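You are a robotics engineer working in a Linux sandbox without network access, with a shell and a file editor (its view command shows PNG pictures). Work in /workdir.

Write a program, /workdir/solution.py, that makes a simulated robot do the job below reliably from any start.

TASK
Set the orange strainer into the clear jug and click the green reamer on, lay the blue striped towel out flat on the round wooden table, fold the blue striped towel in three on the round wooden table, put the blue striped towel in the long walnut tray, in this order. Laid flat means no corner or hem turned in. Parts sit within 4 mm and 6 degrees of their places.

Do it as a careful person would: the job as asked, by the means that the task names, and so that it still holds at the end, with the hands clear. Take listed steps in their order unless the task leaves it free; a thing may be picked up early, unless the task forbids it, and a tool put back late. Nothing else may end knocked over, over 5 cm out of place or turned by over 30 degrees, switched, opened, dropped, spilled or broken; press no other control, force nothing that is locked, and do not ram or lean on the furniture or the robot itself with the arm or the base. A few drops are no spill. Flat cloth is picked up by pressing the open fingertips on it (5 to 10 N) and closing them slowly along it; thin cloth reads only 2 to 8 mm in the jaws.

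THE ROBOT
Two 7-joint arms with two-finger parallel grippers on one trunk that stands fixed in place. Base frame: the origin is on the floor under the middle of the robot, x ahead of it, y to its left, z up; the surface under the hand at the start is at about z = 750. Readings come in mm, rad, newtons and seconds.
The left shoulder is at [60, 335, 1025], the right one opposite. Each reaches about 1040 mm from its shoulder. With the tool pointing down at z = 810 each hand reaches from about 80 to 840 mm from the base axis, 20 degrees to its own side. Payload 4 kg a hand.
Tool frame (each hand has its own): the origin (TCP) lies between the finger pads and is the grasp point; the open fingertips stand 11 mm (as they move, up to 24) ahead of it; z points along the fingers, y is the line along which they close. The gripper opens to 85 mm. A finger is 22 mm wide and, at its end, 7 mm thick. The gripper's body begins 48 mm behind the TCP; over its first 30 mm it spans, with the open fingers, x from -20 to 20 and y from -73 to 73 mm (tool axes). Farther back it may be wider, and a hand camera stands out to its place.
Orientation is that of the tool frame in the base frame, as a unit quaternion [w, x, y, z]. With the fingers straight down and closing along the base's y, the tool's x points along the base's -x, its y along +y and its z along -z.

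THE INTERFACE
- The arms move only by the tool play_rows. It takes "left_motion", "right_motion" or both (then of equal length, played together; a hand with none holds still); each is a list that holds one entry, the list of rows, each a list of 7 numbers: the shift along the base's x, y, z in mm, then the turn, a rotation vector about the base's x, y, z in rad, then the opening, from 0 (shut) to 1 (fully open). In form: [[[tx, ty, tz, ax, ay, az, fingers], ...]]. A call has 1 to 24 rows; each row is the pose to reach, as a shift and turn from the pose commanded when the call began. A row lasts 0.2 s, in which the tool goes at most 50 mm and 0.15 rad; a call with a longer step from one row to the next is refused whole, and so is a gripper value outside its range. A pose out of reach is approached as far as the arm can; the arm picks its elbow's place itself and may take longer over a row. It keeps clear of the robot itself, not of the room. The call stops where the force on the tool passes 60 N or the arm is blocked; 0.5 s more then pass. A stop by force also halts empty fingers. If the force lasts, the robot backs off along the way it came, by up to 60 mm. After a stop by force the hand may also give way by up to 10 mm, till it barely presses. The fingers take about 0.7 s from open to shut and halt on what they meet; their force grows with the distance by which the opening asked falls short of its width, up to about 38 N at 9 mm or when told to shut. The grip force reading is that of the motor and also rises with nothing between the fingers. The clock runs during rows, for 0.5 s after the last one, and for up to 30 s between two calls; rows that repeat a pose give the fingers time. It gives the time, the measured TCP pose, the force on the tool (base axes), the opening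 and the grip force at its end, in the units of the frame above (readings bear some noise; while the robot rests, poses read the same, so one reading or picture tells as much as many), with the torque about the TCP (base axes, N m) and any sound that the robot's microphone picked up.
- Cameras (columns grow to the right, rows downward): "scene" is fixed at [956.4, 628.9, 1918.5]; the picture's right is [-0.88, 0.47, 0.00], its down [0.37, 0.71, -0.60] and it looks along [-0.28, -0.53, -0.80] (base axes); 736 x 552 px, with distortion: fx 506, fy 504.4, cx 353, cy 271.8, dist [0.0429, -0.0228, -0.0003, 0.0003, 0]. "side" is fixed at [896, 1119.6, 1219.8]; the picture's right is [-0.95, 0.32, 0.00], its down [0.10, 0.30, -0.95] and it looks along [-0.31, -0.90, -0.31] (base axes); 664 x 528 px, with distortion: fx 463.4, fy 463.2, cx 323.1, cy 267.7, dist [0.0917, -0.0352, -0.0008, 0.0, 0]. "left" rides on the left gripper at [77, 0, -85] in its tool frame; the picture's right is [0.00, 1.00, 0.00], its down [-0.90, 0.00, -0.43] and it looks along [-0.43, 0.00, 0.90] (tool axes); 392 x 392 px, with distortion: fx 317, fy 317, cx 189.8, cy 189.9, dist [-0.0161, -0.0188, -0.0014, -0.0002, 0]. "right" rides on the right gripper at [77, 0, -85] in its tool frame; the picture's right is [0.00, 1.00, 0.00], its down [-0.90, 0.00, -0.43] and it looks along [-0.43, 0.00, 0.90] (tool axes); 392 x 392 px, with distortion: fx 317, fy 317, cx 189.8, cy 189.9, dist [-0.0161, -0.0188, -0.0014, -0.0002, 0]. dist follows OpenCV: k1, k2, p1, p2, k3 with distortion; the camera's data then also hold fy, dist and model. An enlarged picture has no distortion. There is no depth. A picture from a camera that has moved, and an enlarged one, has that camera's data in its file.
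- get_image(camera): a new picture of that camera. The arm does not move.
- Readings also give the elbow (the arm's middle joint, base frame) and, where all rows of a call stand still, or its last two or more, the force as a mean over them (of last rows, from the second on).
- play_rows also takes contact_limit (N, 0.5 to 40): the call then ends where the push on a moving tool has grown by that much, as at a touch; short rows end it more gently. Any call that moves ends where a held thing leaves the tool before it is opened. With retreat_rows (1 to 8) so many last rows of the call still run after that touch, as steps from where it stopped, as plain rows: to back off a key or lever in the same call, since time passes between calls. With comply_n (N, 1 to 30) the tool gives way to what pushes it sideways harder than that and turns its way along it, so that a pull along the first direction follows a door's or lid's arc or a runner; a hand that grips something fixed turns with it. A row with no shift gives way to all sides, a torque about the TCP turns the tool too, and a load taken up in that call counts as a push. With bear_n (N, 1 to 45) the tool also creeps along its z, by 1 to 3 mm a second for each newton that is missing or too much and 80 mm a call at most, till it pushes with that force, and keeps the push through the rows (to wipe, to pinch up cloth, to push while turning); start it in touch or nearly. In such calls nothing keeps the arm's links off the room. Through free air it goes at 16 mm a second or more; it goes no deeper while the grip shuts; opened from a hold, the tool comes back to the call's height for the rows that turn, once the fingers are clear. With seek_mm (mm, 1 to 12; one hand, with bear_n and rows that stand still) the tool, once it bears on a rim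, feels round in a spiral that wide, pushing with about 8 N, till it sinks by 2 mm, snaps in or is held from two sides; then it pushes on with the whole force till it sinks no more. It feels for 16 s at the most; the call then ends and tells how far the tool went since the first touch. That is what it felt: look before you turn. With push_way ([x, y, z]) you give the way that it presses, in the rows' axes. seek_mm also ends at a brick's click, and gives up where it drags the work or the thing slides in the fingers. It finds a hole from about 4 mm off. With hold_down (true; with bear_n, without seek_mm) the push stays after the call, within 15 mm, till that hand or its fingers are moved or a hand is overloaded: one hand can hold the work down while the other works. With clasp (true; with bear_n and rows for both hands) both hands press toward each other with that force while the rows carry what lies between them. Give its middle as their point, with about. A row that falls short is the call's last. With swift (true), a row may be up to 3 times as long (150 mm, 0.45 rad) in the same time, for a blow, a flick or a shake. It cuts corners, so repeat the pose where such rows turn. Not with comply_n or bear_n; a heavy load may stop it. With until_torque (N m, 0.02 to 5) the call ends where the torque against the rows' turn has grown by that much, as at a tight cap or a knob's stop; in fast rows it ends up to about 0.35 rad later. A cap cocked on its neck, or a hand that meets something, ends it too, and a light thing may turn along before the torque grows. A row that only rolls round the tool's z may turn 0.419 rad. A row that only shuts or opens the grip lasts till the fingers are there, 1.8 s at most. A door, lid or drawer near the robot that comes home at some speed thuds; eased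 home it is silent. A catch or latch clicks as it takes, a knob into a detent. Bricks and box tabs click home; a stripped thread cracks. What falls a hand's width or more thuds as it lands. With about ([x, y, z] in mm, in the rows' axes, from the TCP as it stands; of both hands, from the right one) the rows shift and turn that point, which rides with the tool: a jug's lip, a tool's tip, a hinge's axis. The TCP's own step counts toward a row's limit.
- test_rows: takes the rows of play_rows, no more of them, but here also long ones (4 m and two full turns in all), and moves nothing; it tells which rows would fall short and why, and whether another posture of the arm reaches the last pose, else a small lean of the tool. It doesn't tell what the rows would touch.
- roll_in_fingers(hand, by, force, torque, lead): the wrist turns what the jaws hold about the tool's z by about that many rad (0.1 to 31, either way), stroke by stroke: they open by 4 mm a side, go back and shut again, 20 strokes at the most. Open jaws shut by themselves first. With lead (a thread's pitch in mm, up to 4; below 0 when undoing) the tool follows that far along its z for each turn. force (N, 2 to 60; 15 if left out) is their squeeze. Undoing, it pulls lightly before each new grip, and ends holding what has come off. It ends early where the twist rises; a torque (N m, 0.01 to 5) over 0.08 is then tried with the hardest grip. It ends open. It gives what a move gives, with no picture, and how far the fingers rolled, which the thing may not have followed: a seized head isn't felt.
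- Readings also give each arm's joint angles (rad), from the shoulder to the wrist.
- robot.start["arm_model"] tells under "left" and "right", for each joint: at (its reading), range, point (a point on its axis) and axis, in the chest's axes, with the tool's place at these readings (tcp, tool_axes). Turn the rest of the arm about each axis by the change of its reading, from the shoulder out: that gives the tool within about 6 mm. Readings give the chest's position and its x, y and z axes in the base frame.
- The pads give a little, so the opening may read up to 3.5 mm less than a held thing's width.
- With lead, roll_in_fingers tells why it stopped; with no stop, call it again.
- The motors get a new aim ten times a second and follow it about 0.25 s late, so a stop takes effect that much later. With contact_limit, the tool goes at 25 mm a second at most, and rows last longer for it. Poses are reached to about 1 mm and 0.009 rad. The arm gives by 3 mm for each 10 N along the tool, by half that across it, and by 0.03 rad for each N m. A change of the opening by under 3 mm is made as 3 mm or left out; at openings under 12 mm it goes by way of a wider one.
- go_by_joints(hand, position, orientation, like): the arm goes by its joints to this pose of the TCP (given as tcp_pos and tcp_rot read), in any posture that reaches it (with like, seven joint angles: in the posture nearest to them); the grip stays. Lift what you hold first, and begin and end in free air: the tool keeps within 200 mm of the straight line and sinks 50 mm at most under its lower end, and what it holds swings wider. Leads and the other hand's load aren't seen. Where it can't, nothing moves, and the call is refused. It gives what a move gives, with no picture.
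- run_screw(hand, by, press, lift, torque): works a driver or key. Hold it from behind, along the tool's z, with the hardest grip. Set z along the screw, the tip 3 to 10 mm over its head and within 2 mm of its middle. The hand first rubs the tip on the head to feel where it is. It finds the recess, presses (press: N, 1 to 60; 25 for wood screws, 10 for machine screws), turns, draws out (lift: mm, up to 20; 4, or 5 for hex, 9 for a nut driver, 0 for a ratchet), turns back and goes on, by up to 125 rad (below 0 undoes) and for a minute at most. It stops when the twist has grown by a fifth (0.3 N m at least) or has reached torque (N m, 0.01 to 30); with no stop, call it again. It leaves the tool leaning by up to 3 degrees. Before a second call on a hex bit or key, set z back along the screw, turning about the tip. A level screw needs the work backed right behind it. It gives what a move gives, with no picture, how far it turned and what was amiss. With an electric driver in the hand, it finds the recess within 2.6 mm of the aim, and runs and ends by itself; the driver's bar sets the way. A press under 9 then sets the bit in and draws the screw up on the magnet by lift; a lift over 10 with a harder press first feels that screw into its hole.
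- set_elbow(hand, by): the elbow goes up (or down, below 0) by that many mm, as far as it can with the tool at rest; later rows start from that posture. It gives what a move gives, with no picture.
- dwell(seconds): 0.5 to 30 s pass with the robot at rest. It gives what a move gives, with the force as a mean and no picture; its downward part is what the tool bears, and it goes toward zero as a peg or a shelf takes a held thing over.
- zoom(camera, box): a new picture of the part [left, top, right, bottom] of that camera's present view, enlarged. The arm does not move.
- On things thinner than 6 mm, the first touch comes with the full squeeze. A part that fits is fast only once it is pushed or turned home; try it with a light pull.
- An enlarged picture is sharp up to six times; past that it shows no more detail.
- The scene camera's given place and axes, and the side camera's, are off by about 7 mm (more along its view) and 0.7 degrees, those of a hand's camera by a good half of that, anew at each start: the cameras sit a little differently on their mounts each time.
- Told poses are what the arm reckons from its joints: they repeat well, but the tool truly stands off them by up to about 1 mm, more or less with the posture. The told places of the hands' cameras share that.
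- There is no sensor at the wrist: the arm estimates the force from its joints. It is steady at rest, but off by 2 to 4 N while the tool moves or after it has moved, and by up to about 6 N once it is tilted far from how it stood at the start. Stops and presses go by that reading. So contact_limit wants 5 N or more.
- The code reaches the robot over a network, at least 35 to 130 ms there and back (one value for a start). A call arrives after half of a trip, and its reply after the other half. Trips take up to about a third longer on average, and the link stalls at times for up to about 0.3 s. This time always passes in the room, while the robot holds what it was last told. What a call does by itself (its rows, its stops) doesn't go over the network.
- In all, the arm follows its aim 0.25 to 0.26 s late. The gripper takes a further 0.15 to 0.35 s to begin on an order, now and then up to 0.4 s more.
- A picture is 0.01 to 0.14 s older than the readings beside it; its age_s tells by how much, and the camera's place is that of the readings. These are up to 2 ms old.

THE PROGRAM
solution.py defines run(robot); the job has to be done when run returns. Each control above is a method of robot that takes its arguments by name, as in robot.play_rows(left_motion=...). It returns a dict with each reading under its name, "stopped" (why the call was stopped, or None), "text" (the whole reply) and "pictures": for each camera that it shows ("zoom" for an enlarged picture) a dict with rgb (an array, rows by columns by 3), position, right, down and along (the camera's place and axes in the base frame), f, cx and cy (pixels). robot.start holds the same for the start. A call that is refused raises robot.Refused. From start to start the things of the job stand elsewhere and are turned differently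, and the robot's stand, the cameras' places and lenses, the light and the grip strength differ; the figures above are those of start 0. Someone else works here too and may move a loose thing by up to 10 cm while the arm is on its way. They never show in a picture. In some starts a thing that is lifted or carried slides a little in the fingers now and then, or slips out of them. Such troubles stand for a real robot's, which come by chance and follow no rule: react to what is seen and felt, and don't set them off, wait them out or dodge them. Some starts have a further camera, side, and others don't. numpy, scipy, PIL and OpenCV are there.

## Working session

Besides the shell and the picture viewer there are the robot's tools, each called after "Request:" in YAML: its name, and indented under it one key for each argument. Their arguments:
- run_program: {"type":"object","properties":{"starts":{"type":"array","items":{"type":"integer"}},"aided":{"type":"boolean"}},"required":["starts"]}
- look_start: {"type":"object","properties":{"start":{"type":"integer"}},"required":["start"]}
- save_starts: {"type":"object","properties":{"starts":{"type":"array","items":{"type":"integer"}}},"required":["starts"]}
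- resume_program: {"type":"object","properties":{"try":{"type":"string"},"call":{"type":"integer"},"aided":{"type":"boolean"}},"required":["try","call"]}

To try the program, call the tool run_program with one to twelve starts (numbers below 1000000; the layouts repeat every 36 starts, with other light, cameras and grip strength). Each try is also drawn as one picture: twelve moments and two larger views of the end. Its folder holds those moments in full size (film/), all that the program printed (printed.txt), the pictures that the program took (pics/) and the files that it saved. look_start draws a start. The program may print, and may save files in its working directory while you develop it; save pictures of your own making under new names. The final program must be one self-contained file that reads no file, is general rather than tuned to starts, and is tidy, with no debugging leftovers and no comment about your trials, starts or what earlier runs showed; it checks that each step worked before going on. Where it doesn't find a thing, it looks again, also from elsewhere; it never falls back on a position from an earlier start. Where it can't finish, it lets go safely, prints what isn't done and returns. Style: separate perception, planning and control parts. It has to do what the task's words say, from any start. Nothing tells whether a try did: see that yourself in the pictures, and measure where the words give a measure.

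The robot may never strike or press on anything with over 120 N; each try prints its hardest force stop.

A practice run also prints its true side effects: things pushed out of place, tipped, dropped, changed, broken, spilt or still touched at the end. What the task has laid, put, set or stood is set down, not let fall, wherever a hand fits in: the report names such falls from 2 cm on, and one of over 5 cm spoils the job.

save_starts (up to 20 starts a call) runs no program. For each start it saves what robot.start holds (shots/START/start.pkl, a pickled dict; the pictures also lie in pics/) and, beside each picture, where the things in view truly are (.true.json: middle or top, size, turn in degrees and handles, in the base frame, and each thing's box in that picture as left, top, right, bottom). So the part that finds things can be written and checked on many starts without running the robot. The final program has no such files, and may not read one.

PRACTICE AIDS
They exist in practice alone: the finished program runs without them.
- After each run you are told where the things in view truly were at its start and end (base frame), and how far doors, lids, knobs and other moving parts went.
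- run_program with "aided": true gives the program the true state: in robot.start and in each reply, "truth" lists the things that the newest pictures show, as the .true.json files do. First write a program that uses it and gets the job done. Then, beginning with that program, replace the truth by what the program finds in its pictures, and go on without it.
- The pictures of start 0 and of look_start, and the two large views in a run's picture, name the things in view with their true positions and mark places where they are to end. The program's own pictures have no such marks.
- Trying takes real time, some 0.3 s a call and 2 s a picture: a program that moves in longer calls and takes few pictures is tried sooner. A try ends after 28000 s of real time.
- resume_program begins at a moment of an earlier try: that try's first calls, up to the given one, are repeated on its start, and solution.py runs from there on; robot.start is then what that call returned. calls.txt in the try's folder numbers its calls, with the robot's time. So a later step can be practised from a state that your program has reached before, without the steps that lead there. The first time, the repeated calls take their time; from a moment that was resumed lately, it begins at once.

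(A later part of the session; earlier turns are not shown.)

```bash
cd /workdir; cat src/22_towel.py
```

```text
# ---------------------------------------------------------------- the towel

def blueness(image):
    red, blue = blur(image[..., 0], 0.8), blur(image[..., 2], 0.8)
    return (blue - red) / (blue + red + 20)


def towel_mask(image, shown, on_wood, cell):
    """Cells with towel in one top view: its blue stripes, and what is pale on the wood right beside them."""
    tone = blueness(image)
    blue = (tone > 0.17) & (image[..., 2] > 60) & shown
    blue = cv2.morphologyEx(blue.astype(np.uint8), cv2.MORPH_OPEN, np.ones((3, 3), np.uint8)) > 0
    away = distance_to(blue) * cell
    between = distance_to(away > 12) * cell > 12
    stripes, around = between & (away > 3), shown & (away > 20) & (away < 60)
    if stripes.sum() * cell ** 2 < 200 or not around.any():
        return np.zeros_like(blue)
    white, wood = np.median(tone[stripes]), np.percentile(tone[around], 35)
    bright = image.mean(axis=2) > 0.5 * np.median(image[stripes])
    pale = (tone > (white + wood) / 2) & bright & (away < 14) & on_wood
    return blue | between | pale


@dataclass
class Corner:
    """A convex corner of the towel's outline; its short hem is to the left of `inward` if `hem_side` is 1."""
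    place: np.ndarray
    inward: np.ndarray
    hem_side: int
    hemmed: bool
    turning: float
    index: int

    def heading(self, from_hem):
        """The direction at an angle from the short hem, counted over the cloth."""
        return float(angle_of(self.inward)) + self.hem_side * (45 - from_hem)


@dataclass
class Hem:
    """A stretch of the outline that runs across the stripes; seen from inside, `left` is its left end."""
    left: np.ndarray
    right: np.ndarray
    inward_left: np.ndarray
    inward_right: np.ndarray
    length: float
    square_ends: int
    waviness: float

    @property
    def middle(self):
        return (self.left + self.right) / 2

    @property
    def inward(self):
        return unit(self.inward_left + self.inward_right)


class TowelShape:
    """The towel as it lies, from the outline that all given views agree on."""

    def __init__(self, views, centre, z, pale_tray):
        self.grid = Grid(np.asarray(centre, float), 450.0, 1.0, z)
        on_wood = pale_tray.gap_in_plan(self.grid.places()) > 5
        drawn = [self.grid.draw(view) for view in views]
        shown = np.any([seen for _, seen in drawn], axis=0)
        agreed = np.all([towel_mask(image, seen, on_wood, 1.0) | ~seen for image, seen in drawn], axis=0)
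        mask = blur(agreed & shown, 1.5) > 0.5
        mask = largest_patch(distance_to(distance_to(mask) > 7) > 7)
        if mask.sum() < 4000:
            raise StepFailed("the towel is not in view")
        contour = max(cv2.findContours(mask.astype(np.uint8), cv2.RETR_EXTERNAL, cv2.CHAIN_APPROX_NONE)[0], key=len)
        self.mask = cv2.drawContours(np.zeros(mask.shape, np.uint8), [contour], 0, 1, -1) > 0
        self.area = float(self.mask.sum())
        self.centre = self.grid.place(np.argwhere(self.mask).mean(axis=0))
        self.outline = even_outline(self.grid.place(contour[:, 0, ::-1]))
        self.cut = self.grid.sample(distance_to(~shown), self.outline) < 4
        inner = distance_to(~self.mask) > 5
        self.slopes = [gradient(blueness(image)) * (seen & inner) for image, seen in drawn]
        field = sum(slope ** 2 for slope in self.slopes)
        self.stripes = blur(field.real, 9) + 1j * blur(field.imag, 9)
        before = self.outline - np.roll(self.outline, 18, axis=0)
        self.turning = wrap(angle_of(np.roll(before, -18, axis=0)) - angle_of(before))
        self.corners = self._find_corners()

    def stripe_angle(self, places):
        return np.degrees(np.angle(self.grid.sample(self.stripes, np.atleast_2d(places)))) / 2 + 90

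    def _stretch(self, index, first, last):
        return self.outline[(index + np.arange(min(first, last), max(first, last) + 1)) % len(self.outline)]

    def _find_corners(self):
        peaks = (self.turning > 36) & np.all([self.turning >= np.roll(self.turning, k) for k in range(-14, 15)], axis=0)
        return [self._describe_corner(index) for index in np.flatnonzero(peaks) if not self.cut[index]]

    def _describe_corner(self, index):
        place = self.outline[index]
        sides = [fit_line(self._stretch(index, 8 * sign, 45 * sign), place) for sign in (1, -1)]
        (p, u, rough_u), (q, v, rough_v) = sides
        spread = float((angle_of(v) - angle_of(u)) % 360)
        if 50 < spread < 130:
            crossing = p + u * np.linalg.solve(np.column_stack([u, -v]), q - p)[0]
            place = crossing if norm(crossing - place) < 8 else place
        inward = direction(angle_of(u) + spread / 2)
        stripes = wrap(self.stripe_angle(place + 30 * inward)[0] - angle_of(inward), 180)
        hemmed = abs(spread - 90) < 15 and abs(abs(stripes) - 45) < 15 and max(rough_u, rough_v) < 1.5
        return Corner(place, inward, 1 if stripes < 0 else -1, hemmed, float(self.turning[index]), int(index))

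    def _hem_between(self, first, second):
        run, chord = (second.index - first.index) % len(self.outline), norm(second.place - first.place)
        if not 110 < chord < TOWEL_WIDTH + 30 or run > chord + 150:
            return None
        points = self._stretch(first.index, 10, run - 10)
        tangents = (points[20:] - points[:-20]) / 20
        crossing = self.stripe_angle(points[10:-10] + 14 * left_of(tangents)) - angle_of(tangents)
        across = np.abs(wrap(crossing, 180)) > 62
        length = across.sum() + 40.0
        offsets = np.abs((points - first.place) @ left_of(second.place - first.place)) / chord
        if length < 0.7 * chord or np.median(offsets) > 0.1 * chord or min(across[:10].mean(), across[-10:].mean()) < 0.5:
            return None
        return Hem(first.place, second.place, unit(left_of(tangents[0])), unit(left_of(tangents[-1])),
                   min(max(length, chord), run), int(first.hemmed) + int(second.hemmed), float(offsets.max()))

    def hems(self):
        """The longest stretches from corner to corner that run across the stripes, but for pleats in them."""
        found, used = [], set()
        pairs = sorted(permutations(self.corners, 2), key=lambda pair: -norm(pair[0].place - pair[1].place))
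        for first, second in pairs:
            hem = None if first.index in used or second.index in used else self._hem_between(first, second)
            if hem:
                found.append(hem)
                run = (second.index - first.index) % len(self.outline)
                used |= set((first.index + np.arange(run + 1)) % len(self.outline))
        return found

    def rectangle(self):
        """The smallest rectangle round the towel; its first side is the one along the stripes."""
        centre, size, angle = cv2.minAreaRect(self.outline.astype(np.float32))
        stripes = np.degrees(np.angle(self.stripes[self.mask].sum())) / 2 + 90
        if abs(wrap(angle - stripes, 180)) > 45:
            size, angle = size[::-1], angle + 90
        return Block(np.array(centre), size, wrap(angle, 180), self.grid.z, 0.0)

    def disorder(self, end=None):
        """The share of the area whose stripes run askew; with `end`, of those only the ones toward that side."""
        places = self.grid.places()[distance_to(~self.mask) > 8]
        askew = np.abs(wrap(self.stripe_angle(places) - self.rectangle().angle, 180)) > (25 if end is None else 15)
        return float(np.mean(askew if end is None else askew & ((places - self.centre) @ end > 0)))

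    def has_seam(self):
        """Whether, along a third of a folded towel, the edge of a layer breaks the stripes well inside its top face."""
        box = self.rectangle()
        across, along = np.meshgrid(*(np.arange(margin - size / 2, size / 2 - margin)
                                      for size, margin in zip(box.size, (32, 15))))
        places = box.centre + across[..., None] * direction(box.angle) + along[..., None] * direction(box.angle + 90)
        ratios = []
        for slope in self.slopes:
            slope = self.grid.sample(slope, places) * np.exp(-1j * np.radians(box.angle))
            breaks = cv2.GaussianBlur(slope.real ** 2, (0, 0), 1.5, sigmaY=10)
            ratios.append(breaks.max(axis=1) / max(np.mean(slope.imag ** 2), 1e-9))
        return np.mean(np.max(ratios, axis=0) > 0.22) > 0.35

    def farthest_from(self, place):
        """The outline's farthest point from a place, as a corner."""
        index = int(np.argmax(norm(self.outline - place[:2])))
        if self.cut[index]:
            raise StepFailed("the end of the towel is not in view")
        return self._describe_corner(index)


def ideal_corners(shape):
    """Where the four straight sides meet that fit the outline best, anticlockwise; None if there are no such sides."""
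    box = shape.rectangle()
    local, lines = box.local(shape.outline), []
    for quarter in range(4):
        normal = direction(90.0 * quarter)
        depth, width = box.size[quarter % 2] / 2, box.size[1 - quarter % 2] / 2
        near = local[(local @ normal > depth - 45) & (np.abs(local @ left_of(normal)) < width - 30)]
        if len(near) < width:
            return None
        line = np.polyfit(near @ left_of(normal), near @ normal, 1)
        for _ in range(3):
            kept = near[near @ normal > np.polyval(line, near @ left_of(normal)) - 2]
            line = np.polyfit(kept @ left_of(normal), kept @ normal, 1)
        lines.append((normal - line[0] * left_of(normal), line[1]))
    corners = np.array([np.linalg.solve([a, b], [p, q]) for (a, p), (b, q) in zip(lines, lines[1:] + lines[:1])])
    return box.centre + corners @ vec(direction(box.angle), direction(box.angle + 90))


def is_nearly_flat(shape, most_gap=24.0):
    """Whether the outline's sides have their full lengths, and it nowhere stays inside of them by more than a gap."""
    corners = ideal_corners(shape)
    if corners is None or shape.cut.any():
        return False
    sides = np.roll(corners, -1, axis=0) - corners
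    border = (corners + np.linspace(0, 1, 60)[:, None, None] * sides).reshape(-1, 2)
    return (cdist(border, shape.outline).min(axis=1).max() < most_gap
            and all(norm(sides) > vec(TOWEL_LENGTH, TOWEL_WIDTH, TOWEL_LENGTH, TOWEL_WIDTH) - 15))


def bluntest_corner(shape):
    """Of a nearly flat towel, the corner most short of its place: that place, its own, and the way inward."""
    corners = ideal_corners(shape)
    gaps = cdist(corners, shape.outline)
    worst = np.argmax(gaps.min(axis=1))
    inward = unit(unit(corners[worst - 1] - corners[worst]) + unit(corners[worst - 3] - corners[worst]))
    return corners[worst], shape.outline[np.argmin(gaps[worst])], inward


def is_flat(shape):
    """Whether the outline is the whole rectangle; a corner that is turned in shows as a blunt one."""
    return is_nearly_flat(shape, 14.5) and sum(corner.turning > 54 for corner in shape.corners) >= 4


def is_folded(shape):
    length, width = shape.rectangle().size
    return (not shape.cut.any() and THIRD - 15 < length < THIRD + 32 and TOWEL_WIDTH - 28 < width < TOWEL_WIDTH + 32
            and shape.area > 0.78 * length * width)


def even_outline(points):
    """A closed outline, smoothed, anticlockwise and with a point at every mm."""
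    points = gaussian_filter1d(points, 1.5, axis=0, mode="wrap")
    if np.sum(left_of(points) * np.roll(points, -1, axis=0)) < 0:
        points = points[::-1]
    points = np.vstack([points, points[:1]])
    run = np.concatenate([[0], np.cumsum(norm(np.diff(points, axis=0)))])
    return np.stack([np.interp(np.arange(0, run[-1]), run, column) for column in points.T], axis=-1)


def fit_line(points, origin):
    """Middle, direction away from the origin, and roughness of a row of points."""
    middle = points.mean(axis=0)
    along = np.linalg.svd(points - middle, full_matrices=False)[2][0]
    along = along if along @ (middle - origin) > 0 else -along
    return middle, along, float(np.std((points - middle) @ left_of(along)))
```

```bash
cd /workdir; cat src/00_head.py src/30_planning.py
```

```text
"""Assemble the citrus press, then flatten the striped towel, fold it in three and put it in the tray.

The file has four parts: perception (pictures to places and shapes), planning (places to hand
poses and paths), control (paths to robot calls) and the task steps, which join them.
Lengths are in mm and angles in degrees, in the robot's base frame.
"""
import re
from contextlib import contextmanager, suppress
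from dataclasses import dataclass, replace
from functools import partial
from itertools import permutations

import cv2
import numpy as np
from scipy.ndimage import gaussian_filter1d, map_coordinates
from scipy.optimize import least_squares
from scipy.signal import fftconvolve
from scipy.spatial.distance import cdist
from scipy.spatial.transform import Rotation

HANDS = ("left", "right")
OTHER = {"left": "right", "right": "left"}
SIDE = {"left": 1, "right": -1}
UP = np.array([0.0, 0.0, 1.0])

# Sizes of the things.
TABLE_Z, TABLE_RADIUS = 750.0, 505.0
TOWEL_LENGTH, TOWEL_WIDTH, CLOTH_THICKNESS = 450.0, 300.0, 2.5
TOWEL_AREA, THIRD = TOWEL_LENGTH * TOWEL_WIDTH, TOWEL_LENGTH / 3
TRAYS = {"press tray": dict(size=(180.0, 180.0), height=12.0, wall=4.0),
         "walnut tray": dict(size=(370.0, 220.0), height=25.0, wall=5.0)}

# Sizes of a hand, in its tool frame.
FULL_OPENING = 85.0
FINGERTIP = 24.0
WRIST = 309.6
CAMERA_PLACE = np.array([77.0, 0.0, -85.0])
CAMERA_AXIS = np.array([-0.43, 0.0, 0.903])


class StepFailed(Exception):
    """A step did not go as planned; it may be tried anew after a fresh look."""


class NoWay(StepFailed):
    """No pose serves for a step, which therefore was not begun."""


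class Slipped(StepFailed):
    """What a hand held has left it."""


def vec(*values):
    return np.array(values, float)


def norm(v):
    return np.linalg.norm(v, axis=-1)


def unit(v):
    return np.asarray(v, float) / max(norm(v), 1e-9)


def direction(angle):
    return np.stack([np.cos(np.radians(angle)), np.sin(np.radians(angle))], axis=-1)


def angle_of(v):
    return np.degrees(np.arctan2(v[..., 1], v[..., 0]))


def left_of(v):
    return np.stack([-v[..., 1], v[..., 0]], axis=-1)


def wrap(angle, period=360.0):
    return (angle + period / 2) % period - period / 2


def at_height(place, z):
    return vec(place[0], place[1], z)


@dataclass
class Block:
    """An upright prism with rounded corners. With a wall it is a tray, whose floor is as thick as that wall."""
    centre: np.ndarray
    size: tuple
    angle: float
    top: float
    rounding: float = 15.0
    wall: float = 0.0

    @staticmethod
    def cylinder(centre, radius, top):
        return Block(np.asarray(centre[:2], float), (2 * radius, 2 * radius), 0.0, top, radius)

    def local(self, points):
        axis, offset = direction(self.angle), points[..., :2] - self.centre
        return np.stack([offset @ axis, offset @ left_of(axis)], axis=-1)

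    def gap_in_plan(self, points):
        """Distance of points from the footprint, below zero inside it."""
        excess = np.abs(self.local(points)) - (np.array(self.size) / 2 - self.rounding)
        return norm(np.maximum(excess, 0)) + np.minimum(excess.max(axis=-1), 0) - self.rounding

    def gap(self, points):
        """Distance of points from the prism or, of a tray, from its wall."""
        aside, above = self.gap_in_plan(points), points[..., 2] - self.top
        if self.wall:
            aside = np.maximum(aside, -aside - self.wall)
        return np.hypot(np.maximum(aside, 0), np.maximum(above, 0)) + np.minimum(np.maximum(aside, above), 0)


# ======================================================================================
# Planning
# ======================================================================================
# A pose is [x, y, z, yaw, lean x, lean y, opening]: the place of the shut fingertips, the heading
# of the camera's side of the upright hand, and the way and angle by which the fingers lean.

PLACE, HEIGHT, YAW, LEAN, OPENING = slice(0, 3), 2, 3, slice(4, 6), 6
UPPER_ARM, FOREARM = 421.0, 314.4
LONGEST_REACH, SHORTEST_REACH, MOST_WRIST_BEND, MOST_WRIST_ROLL = 722.0, 280.0, 108.0, 135.0
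OUT_OF_BOUNDS = 1000.0
LEANS = np.array([(x, y) for x in range(-40, 85, 5) for y in range(-80, 85, 5) if np.hypot(x, y) <= 80], float)


def make_pose(place, yaw, lean=(0.0, 0.0), opening=FULL_OPENING):
    return np.array([*place, yaw, *lean, opening], float)


def altered(pose, shift=(0.0, 0.0, 0.0), **fields):
    """A copy of a pose, shifted and with the named fields (place, height, yaw, opening) set."""
    pose = pose.copy()
    for name, value in fields.items():
        pose[dict(place=PLACE, height=HEIGHT, yaw=YAW, opening=OPENING)[name]] = value
    pose[:len(shift)] += shift
    return pose


def tool_axes(poses):
    """Rotation matrices of poses; their columns are the tool's x, y and z."""
    yaw, zero = poses[..., YAW], np.zeros(poses.shape[:-1])
    lean = Rotation.from_rotvec(np.radians(np.stack([poses[..., 5], -poses[..., 4], zero], axis=-1)))
    turn = Rotation.from_rotvec(np.radians(np.stack([zero, zero, yaw], axis=-1)))
    return (lean * turn).as_matrix() * vec(1, -1, -1)


def tool_centre(poses):
    return poses[..., PLACE] - FINGERTIP * tool_axes(poses)[..., 2]


def pose_from_reading(position, quaternion, opening, near_yaw):
    axes = Rotation.from_quat(np.roll(quaternion, -1)).as_matrix()
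    lean = unit(axes[:2, 2]) * np.degrees(np.arccos(np.clip(-axes[2, 2], -1, 1)))
    pose = make_pose(position + FINGERTIP * axes[:, 2], 0.0, lean, opening)
    side = tool_axes(pose).T @ axes[:, 0]
    return altered(pose, yaw=near_yaw + wrap(-angle_of(side) - near_yaw))


def lowest_fingertip(pose):
    """Height of the lowest point of the fingertips."""
    x, y, z = tool_axes(pose)[2]
    opening = pose[OPENING]
    return pose[HEIGHT] + (fingertip_reach(opening) - FINGERTIP) * z - 11 * abs(x) - (opening / 2 + 5) * abs(y)


def fingertips_at(pose, z):
    """The pose raised or lowered so that its lowest fingertip is at a height."""
    return altered(pose, (0, 0, z - lowest_fingertip(pose)))


def hand_spheres(opening):
    """Spheres (x, y, z, radius, in the tool frame) that fill the hand and wrist, fingertips first."""
    half, tip = opening / 2, fingertip_reach(opening)
    fingers = [(x, side * (half + y), z, radius)
               for y, z, width, radius in ((4, tip - 6, 6, 6), (5, tip - 19, 5, 7), (7, tip - 34, 4, 10),
                                           (15, tip - 50, 5, 14))
               for x in (-width, width) for side in (-1, 1)]
    palm = [(0, y * (36 + 0.2 * opening), z, 21) for y in (-1, -0.5, 0, 0.5, 1) for z in (-58, -80)]
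    wrist = [(0, 0, -115, 41)] + [(0, 0, z, 47) for z in range(-150, -320, -32)]
    camera = [(80, y, -95, 24) for y in (-12, 12)] + [(50, 0, -115, 22)]
    return np.array(fingers + palm + wrist + camera, float)


def arm_joints(shoulder, poses):
    """Places of the raised elbow and of the wrist for poses."""
    wrist = poses[:, PLACE] - (FINGERTIP + WRIST) * tool_axes(poses)[..., 2] - shoulder
    span = norm(wrist)[:, None]
    outward = wrist / span
    upward = UP - outward * outward[:, 2:]
    upward /= np.maximum(norm(upward), 1e-6)[:, None]
    run = (span ** 2 + UPPER_ARM ** 2 - FOREARM ** 2) / (2 * span)
    return shoulder + outward * run + upward * np.sqrt(np.maximum(UPPER_ARM ** 2 - run ** 2, 0)), shoulder + wrist


def penalty(margin, wanted):
    return (np.maximum(wanted - margin, 0) / wanted) ** 2 * 4 + OUT_OF_BOUNDS * (margin < 0)


class Planner:
    """Chooses hand poses and paths that the arms can reach and that keep clear of the things."""

    def __init__(self, shoulders):
        self.shoulders = shoulders
        self.obstacles = {}

    def surface(self, place):
        """Height of the table, or of the tray's floor, at a place."""
        return TABLE_Z + sum(block.wall for block in self.obstacles.values() if block.gap_in_plan(place) < 0)

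    def bearing(self, hand, place):
        return float(angle_of(place[:2] - self.shoulders[hand][:2]))

    def reach_margin(self, hand, poses):
        elbow, wrist = arm_joints(self.shoulders[hand], poses)
        forearm, arm = (wrist - elbow) / FOREARM, wrist - self.shoulders[hand]
        bend = np.degrees(np.arccos(np.clip(np.sum(forearm * tool_axes(poses)[..., 2], axis=1), -1, 1)))
        roll = np.abs(poses[:, YAW] - angle_of(arm))
        return np.min([LONGEST_REACH - norm(arm), norm(arm) - SHORTEST_REACH, 4 * (MOST_WRIST_BEND - bend),
                       4 * (MOST_WRIST_ROLL - roll), arm[:, 0] - 60, norm(arm[:, :2]) - 120], axis=0)

    def wrist_drop(self, hand, poses):
        """How far the hand is bent the way that the elbow bends; if it were straight, the wrist might flip over."""
        elbow, wrist = arm_joints(self.shoulders[hand], poses)
        hinge = np.cross(elbow - self.shoulders[hand], wrist - elbow)
        inward = np.cross(hinge, wrist - elbow)
        sine = np.sum(inward * tool_axes(poses)[..., 2], axis=1) / np.maximum(norm(inward), 1e-6)
        return np.degrees(np.arcsin(np.clip(sine, -1, 1)))

    def reaches(self, hand, place):
        poses, _ = self.leaning(make_pose(place, self.bearing(hand, place), opening=0), 0.0)
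        return self.reach_margin(hand, poses).max() > 15

    def clearances(self, poses):
        """For the table and for each thing, the gaps between it and the hand in poses of one opening."""
        spheres = hand_spheres(poses[0, OPENING])
        centres = tool_centre(poses)[:, None] + np.einsum("nij,mj->nmi", tool_axes(poses), spheres[:, :3])
        gaps = [centres[:, 12:, 2] - TABLE_Z - spheres[12:, 3]]
        gaps += [block.gap(centres) - spheres[:, 3] for block in self.obstacles.values()]
        return np.array([gap.min(axis=1) for gap in gaps])

    def arm_spheres(self, hand, poses):
        """Centres, for each pose, and radii of spheres that roughly fill a whole arm."""
        elbow, wrist = arm_joints(self.shoulders[hand], poses)
        hand_parts = np.array([(0, 0, 0, 30), (0, -35, -65, 38), (0, 35, -65, 38), (75, 0, -95, 32), (0, 0, -130, 46),
                               (0, 0, -190, 48), (0, 0, -250, 48)], float)
        centres = [tool_centre(poses)[:, None] + np.einsum("nij,mj->nmi", tool_axes(poses), hand_parts[:, :3])]
        for start, end in ((wrist, elbow), (elbow, self.shoulders[hand])):
            centres.append(start[:, None] + np.linspace(0, 0.8, 5)[:, None] * (end - start)[:, None])
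        return np.concatenate(centres, axis=1), np.concatenate([hand_parts[:, 3], np.full(10, 55.0)])

    def arm_gap(self, hand, poses, other_pose):
        centres, radii = self.arm_spheres(hand, poses)
        others = self.arm_spheres(OTHER[hand], other_pose[None])[0][0]
        apart = cdist(centres.reshape(-1, 3), others).reshape(len(poses), len(radii), len(radii))
        return (apart - radii - radii[:, None]).min(axis=(1, 2))

    def costs(self, hand, poses, other_pose=None):
        """Cost of poses of one opening: small if they are upright, well in reach and well clear."""
        costs = ((norm(poses[:, LEAN]) / 45) ** 2 + penalty(self.reach_margin(hand, poses), 15)
                 + penalty(self.clearances(poses), 20).sum(axis=0)
                 + (np.maximum(20 - self.wrist_drop(hand, poses), 0) / 8) ** 2)
        return costs if other_pose is None else costs + penalty(self.arm_gap(hand, poses, other_pose) - 10, 50)

    def best(self, hand, choices, other_pose=None):
        """The cheapest of the choices (poses and their own costs), and its cost."""
        poses, own_costs = choices
        costs = self.costs(hand, poses, other_pose) + own_costs
        if costs.min() >= OUT_OF_BOUNDS:
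            raise NoWay(f"the {hand} hand finds no way to {np.round(poses[0, PLACE])}")
        return poses[np.argmin(costs)], costs.min()

    def best_pair(self, choices):
        """Poses for both hands that keep clear of each other."""
        pairs = []
        for first in HANDS:
            pose, cost = self.best(first, choices[first])
            with suppress(StepFailed):
                second, more = self.best(OTHER[first], choices[OTHER[first]], pose)
                pairs.append((cost + more, {first: pose, OTHER[first]: second}))
        if not pairs:
            raise NoWay("the arms would be in each other's way")
        return min(pairs, key=lambda pair: pair[0])[1]

    def level_poses(self, hand, place, opening, most_tilt):
        """Poses at a place with both fingertips at one height: every heading, tilted forward or back."""
        bearing = self.bearing(hand, place)
        return np.array([make_pose(place, yaw, direction(yaw) * tilt, opening)
                         for yaw in bearing + np.arange(-130, 131, 5)
                         for tilt in np.arange(-30, most_tilt + 1, 2)])

    def presses(self, hand, place, opening, heading_cost=np.zeros_like):
        """Choices of pose with the open fingertips on the table at a place, and with no rim between them."""
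        poses = self.level_poses(hand, at_height(place, self.surface(place) + CLOTH_THICKNESS), opening, 58)
        closing = sum(penalty(self.clearances(poses * vec(1, 1, 1, 1, 1, 1, share))[1:].min(axis=0) - 3, 5)
                      for share in (0.0, 0.33, 0.67))
        poses[:, PLACE] += (FINGERTIP - fingertip_reach(opening)) * tool_axes(poses)[..., 2]
        poses[:, HEIGHT] += 11 * np.sin(np.radians(norm(poses[:, LEAN])))
        return poses, closing + heading_cost(poses[:, YAW]) + ((poses[:, YAW] - self.bearing(hand, place)) / 200) ** 2

    def strokes(self, hand, place, stroke, opening, heading_cost):
        """Choices of pose that press on the table at a place and stay in reach and clear all along a stroke."""
        poses, costs = self.presses(hand, place, opening, heading_cost)
        for share in (0.0, 0.5, 1.0):
            moved = poses + np.append(share * stroke, np.zeros(5))
            costs = costs + penalty(self.clearances(moved)[1:].min(axis=0) - 6, 6)
        return poses, costs + self.costs(hand, moved)

    def leaning(self, pose, lean):
        """Choices of lean for a pose, best near the given one."""
        poses = np.tile(pose, (len(LEANS), 1))
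        poses[:, LEAN] = LEANS
        return poses, (norm(LEANS - lean) / 10) ** 2

    def looks(self, target, distance, heading, slant, opening):
        """Choices of pose whose camera looks at a target, best with that heading and slant from the vertical.

        A hand that is not open may hold something, and looks past it with the upper half of its picture.
        """
        camera_tilt = np.degrees(np.arcsin(-CAMERA_AXIS[0])) - 14 * (opening < FULL_OPENING)
        sight = vec(-np.sin(np.radians(camera_tilt)), 0, np.cos(np.radians(camera_tilt)))
        turns, slants = (grid.ravel() for grid in np.meshgrid(np.arange(-60, 61, 10), np.arange(-20, 46, 2)))
        poses = np.array([make_pose(target, heading + turn, direction(heading + turn) * (camera_tilt + tilt), opening)
                          for turn, tilt in zip(turns, slants)])
        poses[:, PLACE] -= tool_axes(poses) @ (distance * sight + CAMERA_PLACE - FINGERTIP * UP)
        return poses, (turns / 12) ** 2 + ((slants - slant) / 4) ** 2

    def lean_along(self, hand, path, keep_end, other_path):
        """The path with its leans chosen anew; the first pose keeps its own, and so may the last."""
        change = np.sum((LEANS[:, None] - LEANS[None]) ** 2, axis=-1) / 60
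        total, origins = np.sum((LEANS - path[0, LEAN]) ** 2, axis=-1) * 10, []
        for pose, other_pose in zip(path[1:], other_path[1:]):
            poses, _ = self.leaning(pose, 0.0)
            ways = total[None] + change
            origins.append(ways.argmin(axis=1))
            total = ways.min(axis=1) + self.costs(hand, poses, other_pose)
        if keep_end:
            total = total + np.sum((LEANS - path[-1, LEAN]) ** 2, axis=-1) * 10
        chosen = [int(total.argmin())]
        for origin in origins[::-1]:
            chosen.append(origin[chosen[-1]])
        leaned = path.copy()
        leaned[1:, LEAN] = gaussian_filter1d(LEANS[chosen[::-1]], 0.7, axis=0, mode="nearest")[1:]
        if keep_end:
            leaned[-1] = path[-1]
        return leaned

    def paths(self, starts, waypoints, step, keep_end):
        """Paths of equal length for the hands, straight from waypoint to waypoint."""
        straight = subdivide({hand: np.array([starts[hand], *way]) for hand, way in waypoints.items()}, step, 6.0)
        paths = {}
        for hand in sorted(straight):
            other = OTHER[hand]
            other_path = paths.get(other, [None if other in straight else starts[other]] * len(straight[hand]))
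            paths[hand] = self.lean_along(hand, straight[hand], keep_end, other_path)
        return paths


def subdivide(paths, step, turn):
    """Paths of equal length, with poses put between so that no step is over `step` mm and `turn` degrees."""
    counts = 1
    for path in paths.values():
        change = np.diff(path, axis=0)
        angle = np.hypot(np.abs(change[:, YAW]) + 0.3 * norm(change[:, LEAN]), norm(change[:, LEAN]))
        counts = np.maximum(counts, np.ceil(np.maximum(norm(change[:, PLACE]) / step, angle / turn) - 1e-6))
    marks = np.concatenate([[0], np.cumsum(counts)])
    return {hand: np.stack([np.interp(np.arange(marks[-1] + 1), marks, column) for column in path.T], axis=-1)
            for hand, path in paths.items()}


def near_axis(angle, tolerance):
    """Cost of headings by how far they are from an axis, either way along it."""
    def cost(yaw):
        miss = np.abs(wrap(yaw - angle, 180))
        return (miss / tolerance) ** 2 + OUT_OF_BOUNDS * (miss > 40)

    return cost


@dataclass
class Lane:
    """The free strip of table for the flat towel, from the middle of its near hem outward."""
    origin: np.ndarray
    angle: float

    @property
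    def axis(self):
        return direction(self.angle)

    def at(self, along, left=0.0, height=0.0):
        return at_height(self.origin + along * self.axis + left * left_of(self.axis), TABLE_Z + height)

    def local(self, place):
        return vec(self.axis, left_of(self.axis)) @ (place[:2] - self.origin)


def choose_lane(table_centre, obstacles):
    """The lane that is nearest to the robot and clear of the table's edge and of all things."""
    along, left = np.meshgrid(np.linspace(0, TOWEL_LENGTH, 16), np.linspace(-0.5, 0.5, 11) * TOWEL_WIDTH)
    best, best_cost = None, np.inf
    for angle in np.arange(-20, 21, 2):
        axis = direction(angle)
        towel = along.reshape(-1, 1) * axis + left.reshape(-1, 1) * left_of(axis)
        origins = table_centre + np.mgrid[-470:-330:5, -200:201:5].reshape(2, -1).T
        places = origins[:, None] + towel
        edge = TABLE_RADIUS - norm(places - table_centre).max(axis=1)
        cost = origins[:, 0] / 20 + (angle / 8) ** 2 + penalty(edge - 25, 20)
        for block in obstacles:
            cost += penalty(block.gap_in_plan(places).min(axis=1), 40)
        if cost.min() < best_cost:
            best, best_cost = Lane(origins[cost.argmin()], float(angle)), cost.min()
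    return best
```

```bash
cd /workdir; cat src/40_control.py src/50_base.py; cat dev/full.py dev/hooks.py dev/claim.py
```

```text
# ======================================================================================
# Control
# ======================================================================================

FAST, CARRY, SLOW = 45.0, 32.0, 12.0  # mm in a row
ROW_TURN, ROWS_IN_CALL = 8.0, 24
GIVE = 0.7  # mm by which the commanded pose must pass a surface for each newton
CLOTH_READING = 0.5
USUAL_POSTURE = [0.0, 0.5, 0.0, 1.6, 0.0, 1.0, 0.0]


class Arms:
    """Moves the hands, keeps their commanded poses and reads their senses."""

    def __init__(self, robot):
        self.robot, self.reading = robot, robot.start
        self.mount_error = {hand: np.zeros(6) for hand in HANDS}
        self.heard_click = False
        self.shoulders, self.pose = {}, {}
        chest, chest_axes = np.array(robot.start["chest position"]), np.array(robot.start["chest axes"])
        for hand in HANDS:
            model = robot.start["arm_model"][hand]
            self.shoulders[hand] = chest + np.array(model["point"][1]) @ chest_axes
            bearing = angle_of(np.array(self.reading[hand + "_tcp_pos"]) - self.shoulders[hand])
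            roll = np.degrees(self.reading[hand + "_joint angles"][6]) * np.sign(model["axis"][6][2])
            self.pose[hand] = self.measured(hand, min(self.width(hand), FULL_OPENING), bearing + roll)

    def measured(self, hand, opening, near_yaw):
        return pose_from_reading(np.array(self.reading[hand + "_tcp_pos"]), self.reading[hand + "_tcp_rot"],
                                 opening, near_yaw)

    def width(self, hand):
        return self.reading[hand + "_gripper_width"]

    def force(self, hand):
        return np.array(self.reading[hand + "_contact_force"])

    def _ask(self, control, **arguments):
        try:
            return getattr(self.robot, control)(**arguments)
        except self.robot.Refused as refusal:
            raise StepFailed(f"{control} was refused: {refusal}") from refusal

    def view(self, hand):
        picture = self._ask("get_image", camera=hand)["pictures"][hand]
        return View.from_picture(picture, self.width(hand)).remounted(self.mount_error[hand])

    def _rows(self, hand, poses):
        start = self.pose[hand]
        turns = Rotation.from_matrix(tool_axes(poses) @ tool_axes(start).T).as_rotvec()
        fingers = np.clip(poses[:, OPENING:] / FULL_OPENING, 0, 1)
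        return [np.hstack([tool_centre(poses) - tool_centre(start), turns, fingers]).tolist()]

    def _play(self, paths, options):
        motions = {hand + "_motion": self._rows(hand, poses) for hand, poses in paths.items()}
        self.reading = self._ask("play_rows", **motions, **options)
        for sound in re.findall(r"\b(snap|pop)\b", self.reading["text"].partition("heard")[2]):
            self.heard_click = sound == "snap"
        return self.reading["stopped"] or ""

    def _call(self, paths, options):
        """Plays up to one call's rows; tells whether they ended at a touch."""
        stopped = self._play(paths, options)
        fell_short, miss = "out of reach" in self.reading["text"], 0.0
        for hand, poses in paths.items():
            goal = poses[-1]
            actual = self.measured(hand, goal[OPENING], goal[YAW])
            miss = max(miss, norm(actual[:OPENING] - goal[:OPENING]))
            self.pose[hand] = actual if stopped or fell_short else goal.copy()
        if "left the tool" in stopped:
            raise Slipped("what was held has slipped")
        if stopped and "contact_limit" in options:
            return True
        if stopped or miss > (6 if fell_short else 20):
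            raise StepFailed(stopped or "an arm fell short of its path")
        return False

    def follow(self, paths, step=FAST, rest=0, **options):
        """Follows paths that begin at the present poses; tells whether a touch ended them."""
        paths = {hand: np.vstack([path[1:]] + [path[-1:]] * rest)
                 for hand, path in subdivide(paths, step, ROW_TURN).items()}
        count = len(next(iter(paths.values())))
        for rows in np.array_split(np.arange(count), -(-count // ROWS_IN_CALL)):
            if self._call({hand: path[rows] for hand, path in paths.items()}, options):
                return True
        return False

    def move(self, goals, step=FAST, **options):
        """Goes straight to a pose, or through a list of poses, with each of the given hands."""
        return self.follow({hand: np.vstack([self.pose[hand], goal]) for hand, goal in goals.items()},
                           step, **options)

    def shift(self, hands, shift, step=FAST, **options):
        return self.move({hand: altered(self.pose[hand], shift) for hand in hands}, step, **options)

    def set_opening(self, hands, opening):
        self.move({hand: altered(self.pose[hand], opening=opening) for hand in hands})

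    def adopt_reading(self, hand):
        """Takes the measured pose of a hand in free air for its commanded one."""
        self.pose[hand] = self.measured(hand, self.pose[hand][OPENING], self.pose[hand][YAW])

    def press_down(self, goals, newtons):
        """Lowers the hands to goals on a surface and trims their heights till each presses that hard."""
        free = {hand: self.force(hand)[2] for hand in goals}
        self.move({hand: altered(goal, (0, 0, -GIVE * newtons)) for hand, goal in goals.items()},
                  step=4, contact_limit=newtons + 4)
        for _ in range(3):
            missing = {hand: newtons - (self.force(hand)[2] - free[hand]) for hand in goals}
            trims = {hand: altered(self.pose[hand], (0, 0, -0.8 * GIVE * lack))
                     for hand, lack in missing.items() if not -5 < lack < 2.5}
            if not trims:
                return
            self.move(trims)

    def lower_to_touch(self, hand, goal, newtons):
        """Lowers a hand toward a goal till it sinks no more; returns the height that it got to."""
        height = np.inf
        while self.move({hand: goal}, step=2, contact_limit=newtons) and self.pose[hand][HEIGHT] < height - 1:
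            height = self.pose[hand][HEIGHT]
        return self.measured(hand, 0, 0)[HEIGHT]

    def bear(self, hand, newtons, **seeking):
        """Pushes straight down that hard and eases off again; returns the height that the hand got to."""
        stopped = self._play({hand: np.tile(self.pose[hand], (12, 1))},
                             dict(bear_n=newtons, push_way=[0, 0, -1], **seeking))
        self.adopt_reading(hand)
        if "left the tool" in stopped:
            raise Slipped("what was held has slipped")
        reached = self.pose[hand]
        if not stopped:
            self.pose[hand] = altered(reached, (0, 0, -GIVE * self.force(hand)[2]))
            self.move({hand: reached}, SLOW)
        return reached[HEIGHT]

    def raise_elbow(self, hand):
        """Brings an elbow that has drifted aside back over its arm, where the planner counts on it.

        An upper arm that would come to stand upright is left alone, for there the shoulder may swing right round.
        """
        planned = arm_joints(self.shoulders[hand], self.pose[hand][None])[0][0]
        ahead = (planned - self.shoulders[hand])[:2] @ unit(self.pose[hand][:2] - self.shoulders[hand][:2])
        sag = planned[2] - self.reading[hand + "_elbow"][2]
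        if sag > 30 and ahead > 0.3 * UPPER_ARM:
            self.reading = self._ask("set_elbow", hand=hand, by=float(sag))

    def is_twisted(self, hand):
        """Whether the shoulder or the wrist has swung round to a posture in which the arm meets its joints' ends."""
        joints = np.degrees(self.reading[hand + "_joint angles"])
        return abs(joints[0]) > 110 or abs(joints[4]) > 90

    def go_in_usual_posture(self, hand, pose):
        turn = np.roll(Rotation.from_matrix(tool_axes(pose)).as_quat(), 1)
        self.reading = self._ask("go_by_joints", hand=hand, position=tool_centre(pose).tolist(),
                                 orientation=turn.tolist(), like=USUAL_POSTURE)
        self.pose[hand] = self.measured(hand, self.pose[hand][OPENING], pose[YAW])

    def holds(self, hand):
        return self.pose[hand][OPENING] == 0 and self.width(hand) > CLOTH_READING


# ======================================================================================
# The task
# ======================================================================================

TRAVEL_HEIGHT = 170.0
MOST_FAILURES_IN_A_ROW = 7
SURVEY_TARGETS = [(600, 60), (600, -240), (600, -540), (800, -560), (800, -200), (800, 160),
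                  (480, 300), (480, -50), (480, -400)]


def report(failure):
    print(f"A step failed: {failure}.")


def repeat_till_done(next_step, recover, most):
    """Calls `next_step` till it tells that all is done, and `recover` after each failure; tells whether it did."""
    failures_in_a_row = 0
    for _ in range(most):
        try:
            if next_step():
                return True
            failures_in_a_row = 0
        except StepFailed as failure:
            report(failure)
            for _ in range(3):
                with suppress(StepFailed):
                    recover()
                    break
            failures_in_a_row += 1
            if failures_in_a_row == MOST_FAILURES_IN_A_ROW:
                break
    return False


class Workplace:
    """The robot with what it knows of the table and the things on it."""

    def __init__(self, robot):
        self.arms = Arms(robot)
        self.planner = Planner(self.arms.shoulders)
        self.table_centre = None

    def carry(self, waypoints, step=CARRY, keep_end=False):
        """Takes the hands through waypoints, leaning them as reach and clearance demand."""
        for hand in waypoints:
            self.arms.raise_elbow(hand)
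        self.arms.follow(self.planner.paths(self.arms.pose, waypoints, step, keep_end), step)

    def carry_unturned(self, shifts, step):
        """Takes both hands through the same shifts; they keep their leans if reach and clearance allow it."""
        waypoints = {hand: [altered(pose, shift) for shift in shifts] for hand, pose in self.arms.pose.items()}
        paths = subdivide({hand: np.array([self.arms.pose[hand], *waypoints[hand]]) for hand in HANDS}, step, ROW_TURN)
        if all(self.planner.costs(hand, paths[hand][1:]).max() < OUT_OF_BOUNDS for hand in HANDS):
            self.arms.follow(paths, step)
        else:
            self.carry(waypoints, step)

    def travel(self, goals, height=TRAVEL_HEIGHT, step=FAST):
        """Takes the hands up, over all things and down to their goals; an empty arm that gets twisted begins anew."""
        empty, safe = [hand for hand in goals if not self.arms.holds(hand)], TABLE_Z + height
        for last_try in (False, True):
            for hand in filter(self.arms.is_twisted, empty):
                self.untwist(hand)
            try:
                self.carry({hand: [altered(end, height=max(end[HEIGHT], safe)) for end in (self.arms.pose[hand], goal)]
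                            + [goal] for hand, goal in goals.items()}, step, keep_end=True)
            except StepFailed:
                if last_try or not any(map(self.arms.is_twisted, empty)):
                    raise
            if not any(map(self.arms.is_twisted, empty)):
                return

    def rest_pose(self, hand):
        return make_pose(self.arms.shoulders[hand] + vec(430, 110 * SIDE[hand], -25), 0.0)

    def untwist(self, hand):
        """Lifts an empty hand clear and takes it to its rest by the joints."""
        rise = TABLE_Z + 250 - self.arms.pose[hand][HEIGHT]
        if rise > 0:
            with suppress(StepFailed):
                self.arms.shift([hand], rise * UP)
        self.arms.go_in_usual_posture(hand, self.rest_pose(hand))

    def withdraw(self, hand):
        self.travel({hand: self.rest_pose(hand)})

    def choose(self, hand, choices):
        return self.planner.best(hand, choices, self.arms.pose[OTHER[hand]])[0]

    def look(self, hand, target, distance, heading, slant=0.0):
        """A view of a target; the other hand makes room unless it holds something."""
        other, goals = OTHER[hand], {}
        if not self.arms.holds(other) and norm(self.arms.pose[other] - self.rest_pose(other)) > 10:
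            goals[other] = self.rest_pose(other)
        holding = self.arms.holds(hand)
        choices = self.planner.looks(target, distance, heading, slant, 0.0 if holding else FULL_OPENING)
        goals[hand] = self.planner.best(hand, choices, goals.get(other, self.arms.pose[other]))[0]
        self.travel(goals, *((0.0, CARRY) if holding else ()))
        return self.arms.view(hand)

    def survey(self):
        """Finds the table and its two trays, from ever more places till all are found."""
        for hand in HANDS:
            with suppress(StepFailed):
                self.untwist(hand)
        views = []
        for ahead, left in SURVEY_TARGETS:
            target = vec(ahead, left, TABLE_Z)
            try:
                views.append(self.look("right", target, 620, 0.7 * self.planner.bearing("right", target)))
                if len(views) >= 3:
                    self.table_centre = find_table(views, vec(700, 0))
                    for name, tray in TRAYS.items():
                        self.planner.obstacles[name] = find_tray(views, self.table_centre, 450, **tray)
                    return
            except StepFailed as failure:
                report(failure)
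        raise StepFailed("the table with its two trays was not found")

    def relocate_tray(self, name):
        """Looks where a tray is by now."""
        for distance, slant in ((480, 0), (620, 12), (620, 24)):
            known = at_height(self.planner.obstacles[name].centre, TABLE_Z)
            view = self.look("right", known, distance, self.planner.bearing("right", known), slant)
            with suppress(StepFailed):
                self.planner.obstacles[name] = find_tray([view], known, 150, **TRAYS[name])
                return self.planner.obstacles[name]
        raise StepFailed(f"the {name} was not found")


_run=run
def run(robot):
    _run(Spy(robot)); log('END',_st['clock'])

# ---------------- dev hooks
import traceback,time as _time,builtins,json as _json
np.set_printoptions(precision=1,suppress=True,linewidth=220)
_log=open('log.txt','w')
def log(*a):
    _log.write(' '.join(map(str,a))+'\n'); _log.flush()
_st=dict(n=0,truth={},clock=0,pics=0,shape=0,depth=0)
class Spy:
    def __init__(s,robot):
        s._r=robot; s.start=robot.start; s.start.setdefault('arm_model',{'left': {'point': [[60.0, 330.0, -128.4], [60.1, 335.4, 0.0], [117.9, 340.2, 202.4], [172.1, 333.2, 405.6], [342.5, 217.8, 371.9], [430.7, 161.8, 354.3], [430.6, 161.7, 186.8]], 'axis': [[0.0, 0.0, -1.0], [0.0273, 0.9996, 0.0], [0.2735, -0.0075, 0.9619], [0.51, 0.849, -0.1384], [0.8332, -0.5275, -0.166], [0.535, 0.8449, 0.0002], [-0.0002, 0.0004, -1.0]]}, 'right': {'point': [[60.0, -330.0, -128.4], [59.5, -335.4, 0.0], [124.8, -347.9, 199.7], [187.0, -349.1, 400.8], [349.1, -218.5, 387.8], [433.3, -154.6, 380.5], [432.9, -154.4, 213.0]], 'axis': [[0.0, 0.0, 1.0], [0.0936, 0.9956, 0.0], [-0.3133, 0.0295, -0.9492], [-0.5777, 0.7874, 0.2151], [-0.7953, -0.6023, 0.0688], [-0.6037, 0.7972, 0.0008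], [0.0014, 0.0, 1.0]]}}); s.Refused=robot.Refused; s._t(robot.start)
    def _t(s,r):
        for t in r.get('truth',[]): _st['truth'][t['name']]=t
        _st['clock']=r.get('clock',_st['clock'])
    def __getattr__(s,name):
        f=getattr(s._r,name)
        def g(**kw):
            r=f(**kw); _st['n']+=1; s._t(r)
            if name=='play_rows':
                hs=[h for h in HANDS if h+'_motion' in kw]
                extra=[l for l in r['text'].split('\n') if l and not l.startswith(('clock','left_','right_','chest','left joints','right joints'))]
                log('    %3d %6.1f n%d'%(_st['n'],r['clock'],len(kw[hs[0]+'_motion'][0])),*['| %s %s F%s w%.1f g%.0f s%.0f J%.0f,%.0f'%(h[0],np.array(r[h+'_tcp_pos']),np.array(r[h+'_contact_force']),r[h+'_gripper_width'],r[h+'_gripper_force'],swivel(r,h),*np.degrees(r[h+'_joint angles'][:2])) for h in hs],*[(e.split(';')[0] if 'as was asked' in e else e).replace('the force on the tool changed by as much as was asked','CONTACT')[:260] for e in extra])
                if extra and 'CONTACT' not in str(extra) and 'as was asked' not in str(extra): log('      J',*[np.degrees(r[h+'_joint angles']).round() for h in HANDS],*[np.array(r[h+'_elbow']) for h in HANDS])
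            elif name=='set_elbow': log('    %3d %6.1f elbow %s %.0f -> s%.0f'%(_st['n'],r['clock'],kw['hand'],kw['by'],swivel(r,kw['hand'])),r['stopped'] or '')
            return r
        return g
def swivel(r,h):
    S=vec(60,335*SIDE[h],1025); z=Rotation.from_quat(np.roll(r[h+'_tcp_rot'],-1)).as_matrix()[:,2]
    u=unit(np.array(r[h+'_tcp_pos'])-WRIST*z-S); up=unit(UP-u*u[2]); e=np.array(r[h+'_elbow'])-S
    return np.degrees(np.arctan2(e@np.cross(up,u),e@up))
def towel_truth():
    t=_st['truth'].get('blue striped towel')
    if not t: return ''
    c=np.array(t['own_corners']); return 'T%s S%s top%d open%.2f'%(c.astype(int).tolist(),','.join('%d'%v for v in norm((c-np.roll(c,-1,axis=0))[:,:2])),t['top_z'],t['lies_open'])
def four_sides(S):
    c=ideal_corners(S)
    if c is None: return np.zeros(4),np.inf
    sides=np.roll(c,-1,axis=0)-c; b=(c+np.linspace(0,1,60)[:,None,None]*sides).reshape(-1,2)
    return norm(sides)[[0,2,1,3]],cdist(b,S.outline).min(axis=1).max()
def trace(cls,*names):
    for name in names:
        def mk(f,name):
            def g(self,*a,**k):
                log('>> %s call %d t%.0f'%(name,_st['n'],_st['clock']))
                try: r=f(self,*a,**k)
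                except Exception as e:
                    log('!! %s: %r'%(name,e)); raise
                if isinstance(r,(bool,np.bool_)): log('== %s -> %s'%(name,r))
                return r
            return g
        if hasattr(cls,name): setattr(cls,name,mk(getattr(cls,name),name))
_init=TowelShape.__init__; _hs=TowelShape.has_seam
def _shape_init(S,views,*a):
    _init(S,views,*a); _st['shape']+=1
    im,seen=S.grid.draw(views[0]); im2,seen2=S.grid.draw(views[-1]); im[~seen]=im2[~seen]; seen=seen|seen2
    im=(np.clip(im,0,255)*(0.5+0.5*seen[...,None])).astype(np.uint8)
    px=lambda p:tuple(int(round(v)) for v in np.clip(S.grid.index(p),0,900)[::-1])
    for p,c in zip(S.outline,S.cut): cv2.circle(im,px(p),1,(255,0,255) if c else (255,255,0),-1)
    for c in S.corners: cv2.circle(im,px(c.place),8,(0,255,0) if c.hemmed else (255,0,0),2)
    for h in S.hems(): cv2.line(im,px(h.left),px(h.right),(0,255,255),2)
    for p in (_st['truth'].get('blue striped towel') or {}).get('own_corners',[]): cv2.circle(im,px(np.array(p)),4,(255,0,255),-1)
    r=S.rectangle(); im=np.ascontiguousarray(im[110:-110,170:-170][::-1,::-1])
    q,g=four_sides(S); txt='A%.3f %.0fx%.0f q%.0fx%.0f/%.0f/%.0f h%s'%(S.area/135000,*r.size,min(q[:2]),min(q[2:]),g,(sorted([c.turning for c in S.corners])[::-1]+[0]*4)[3],[int(h.length) for h in S.hems()])
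    cv2.putText(im,'#%d '%(_st['shape'])+txt.split(' h')[0],(5,55),0,0.85,(255,255,0),2)
    cv2.imwrite('shape%02d.jpg'%_st['shape'],im[...,::-1])
    txt+=' d%.3f'%S.disorder()+('S' if is_folded(S) and _hs(S) else '')
    log('## shape',_st['shape'],txt,'cut',int(S.cut.sum()),[(c.place.astype(int).tolist(),c.hem_side,int(c.hemmed)) for c in S.corners][:6],towel_truth())
TowelShape.__init__=_shape_init
trace(TowelWork,'loosen','take_hem','draw_out','find_other_end','lay_doubled','lay_outward','lay_inward','spread','pull_straight','stroke_corner_out','put_down_what_is_held','pinch','fold','stow','let_go')
def truth_place(robot,cal=True):
    T=_st['truth']; w=Workplace(robot); C=np.array(T['round wooden table']['top'])[:2]; w.table_centre=C
    w.planner.obstacles={'walnut tray':Block(C+[-112,-275],(370.,220.),0,775,wall=5),'press tray':Block(C+[-177,280],(180.,180.),0,762,wall=4),
        'jug':Block.cylinder(C+[-217,240],32,830),'reamer':Block.cylinder(C+[-217,240],15,860)}
    if robot.start['clock']<1 and cal:
        keep=dict(w.planner.obstacles); PressWork(w).calibrate(); w.planner.obstacles=keep
    return w
trace(PressWork,'calibrate','take','set_on_base','press_reamer_down','put_back','release','locate','right_up')
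_np=PressWork.note_parts
def _note_parts(self,view,*a):
    seen=_np(self,view,*a); T=_st['truth']; N={JUG:'press jug',STRAINER:'press strainer',REAMER:'reamer'}
    log('   parts',*['%s %s%s'%(p.name[0],self.feet[p],(' e%s'%(self.feet[p]+UP*p.height/2-T[N[p]]['centre']) if N[p] in T else '')) for p in seen],'|',_st.pop('scores',''))
    return seen
PressWork.note_parts=_note_parts
_pf=Part.find
def _find(self,*a):
    r=_pf(self,*a); _st['scores']=_st.get('scores','')+' %s%.2f'%(self.name[0],r[1]); return r
Part.find=_find
_fm=fit_mount
def fit_mount(v,s):
    r=_fm(v,s); log('   mount',r[0],'%.2f'%r[1],[len(x) for x in s],_st.pop('scores','')); return r
def report(f): log('FAILED',f); print('Trying anew:',f)
import os
def claim():
    base='/workdir/dev/claims'
    os.makedirs(base,exist_ok=True)
    for i in range(100):
        try: os.mkdir(base+'/%d'%i); log('claimed',i); return i
        except FileExistsError: pass
```

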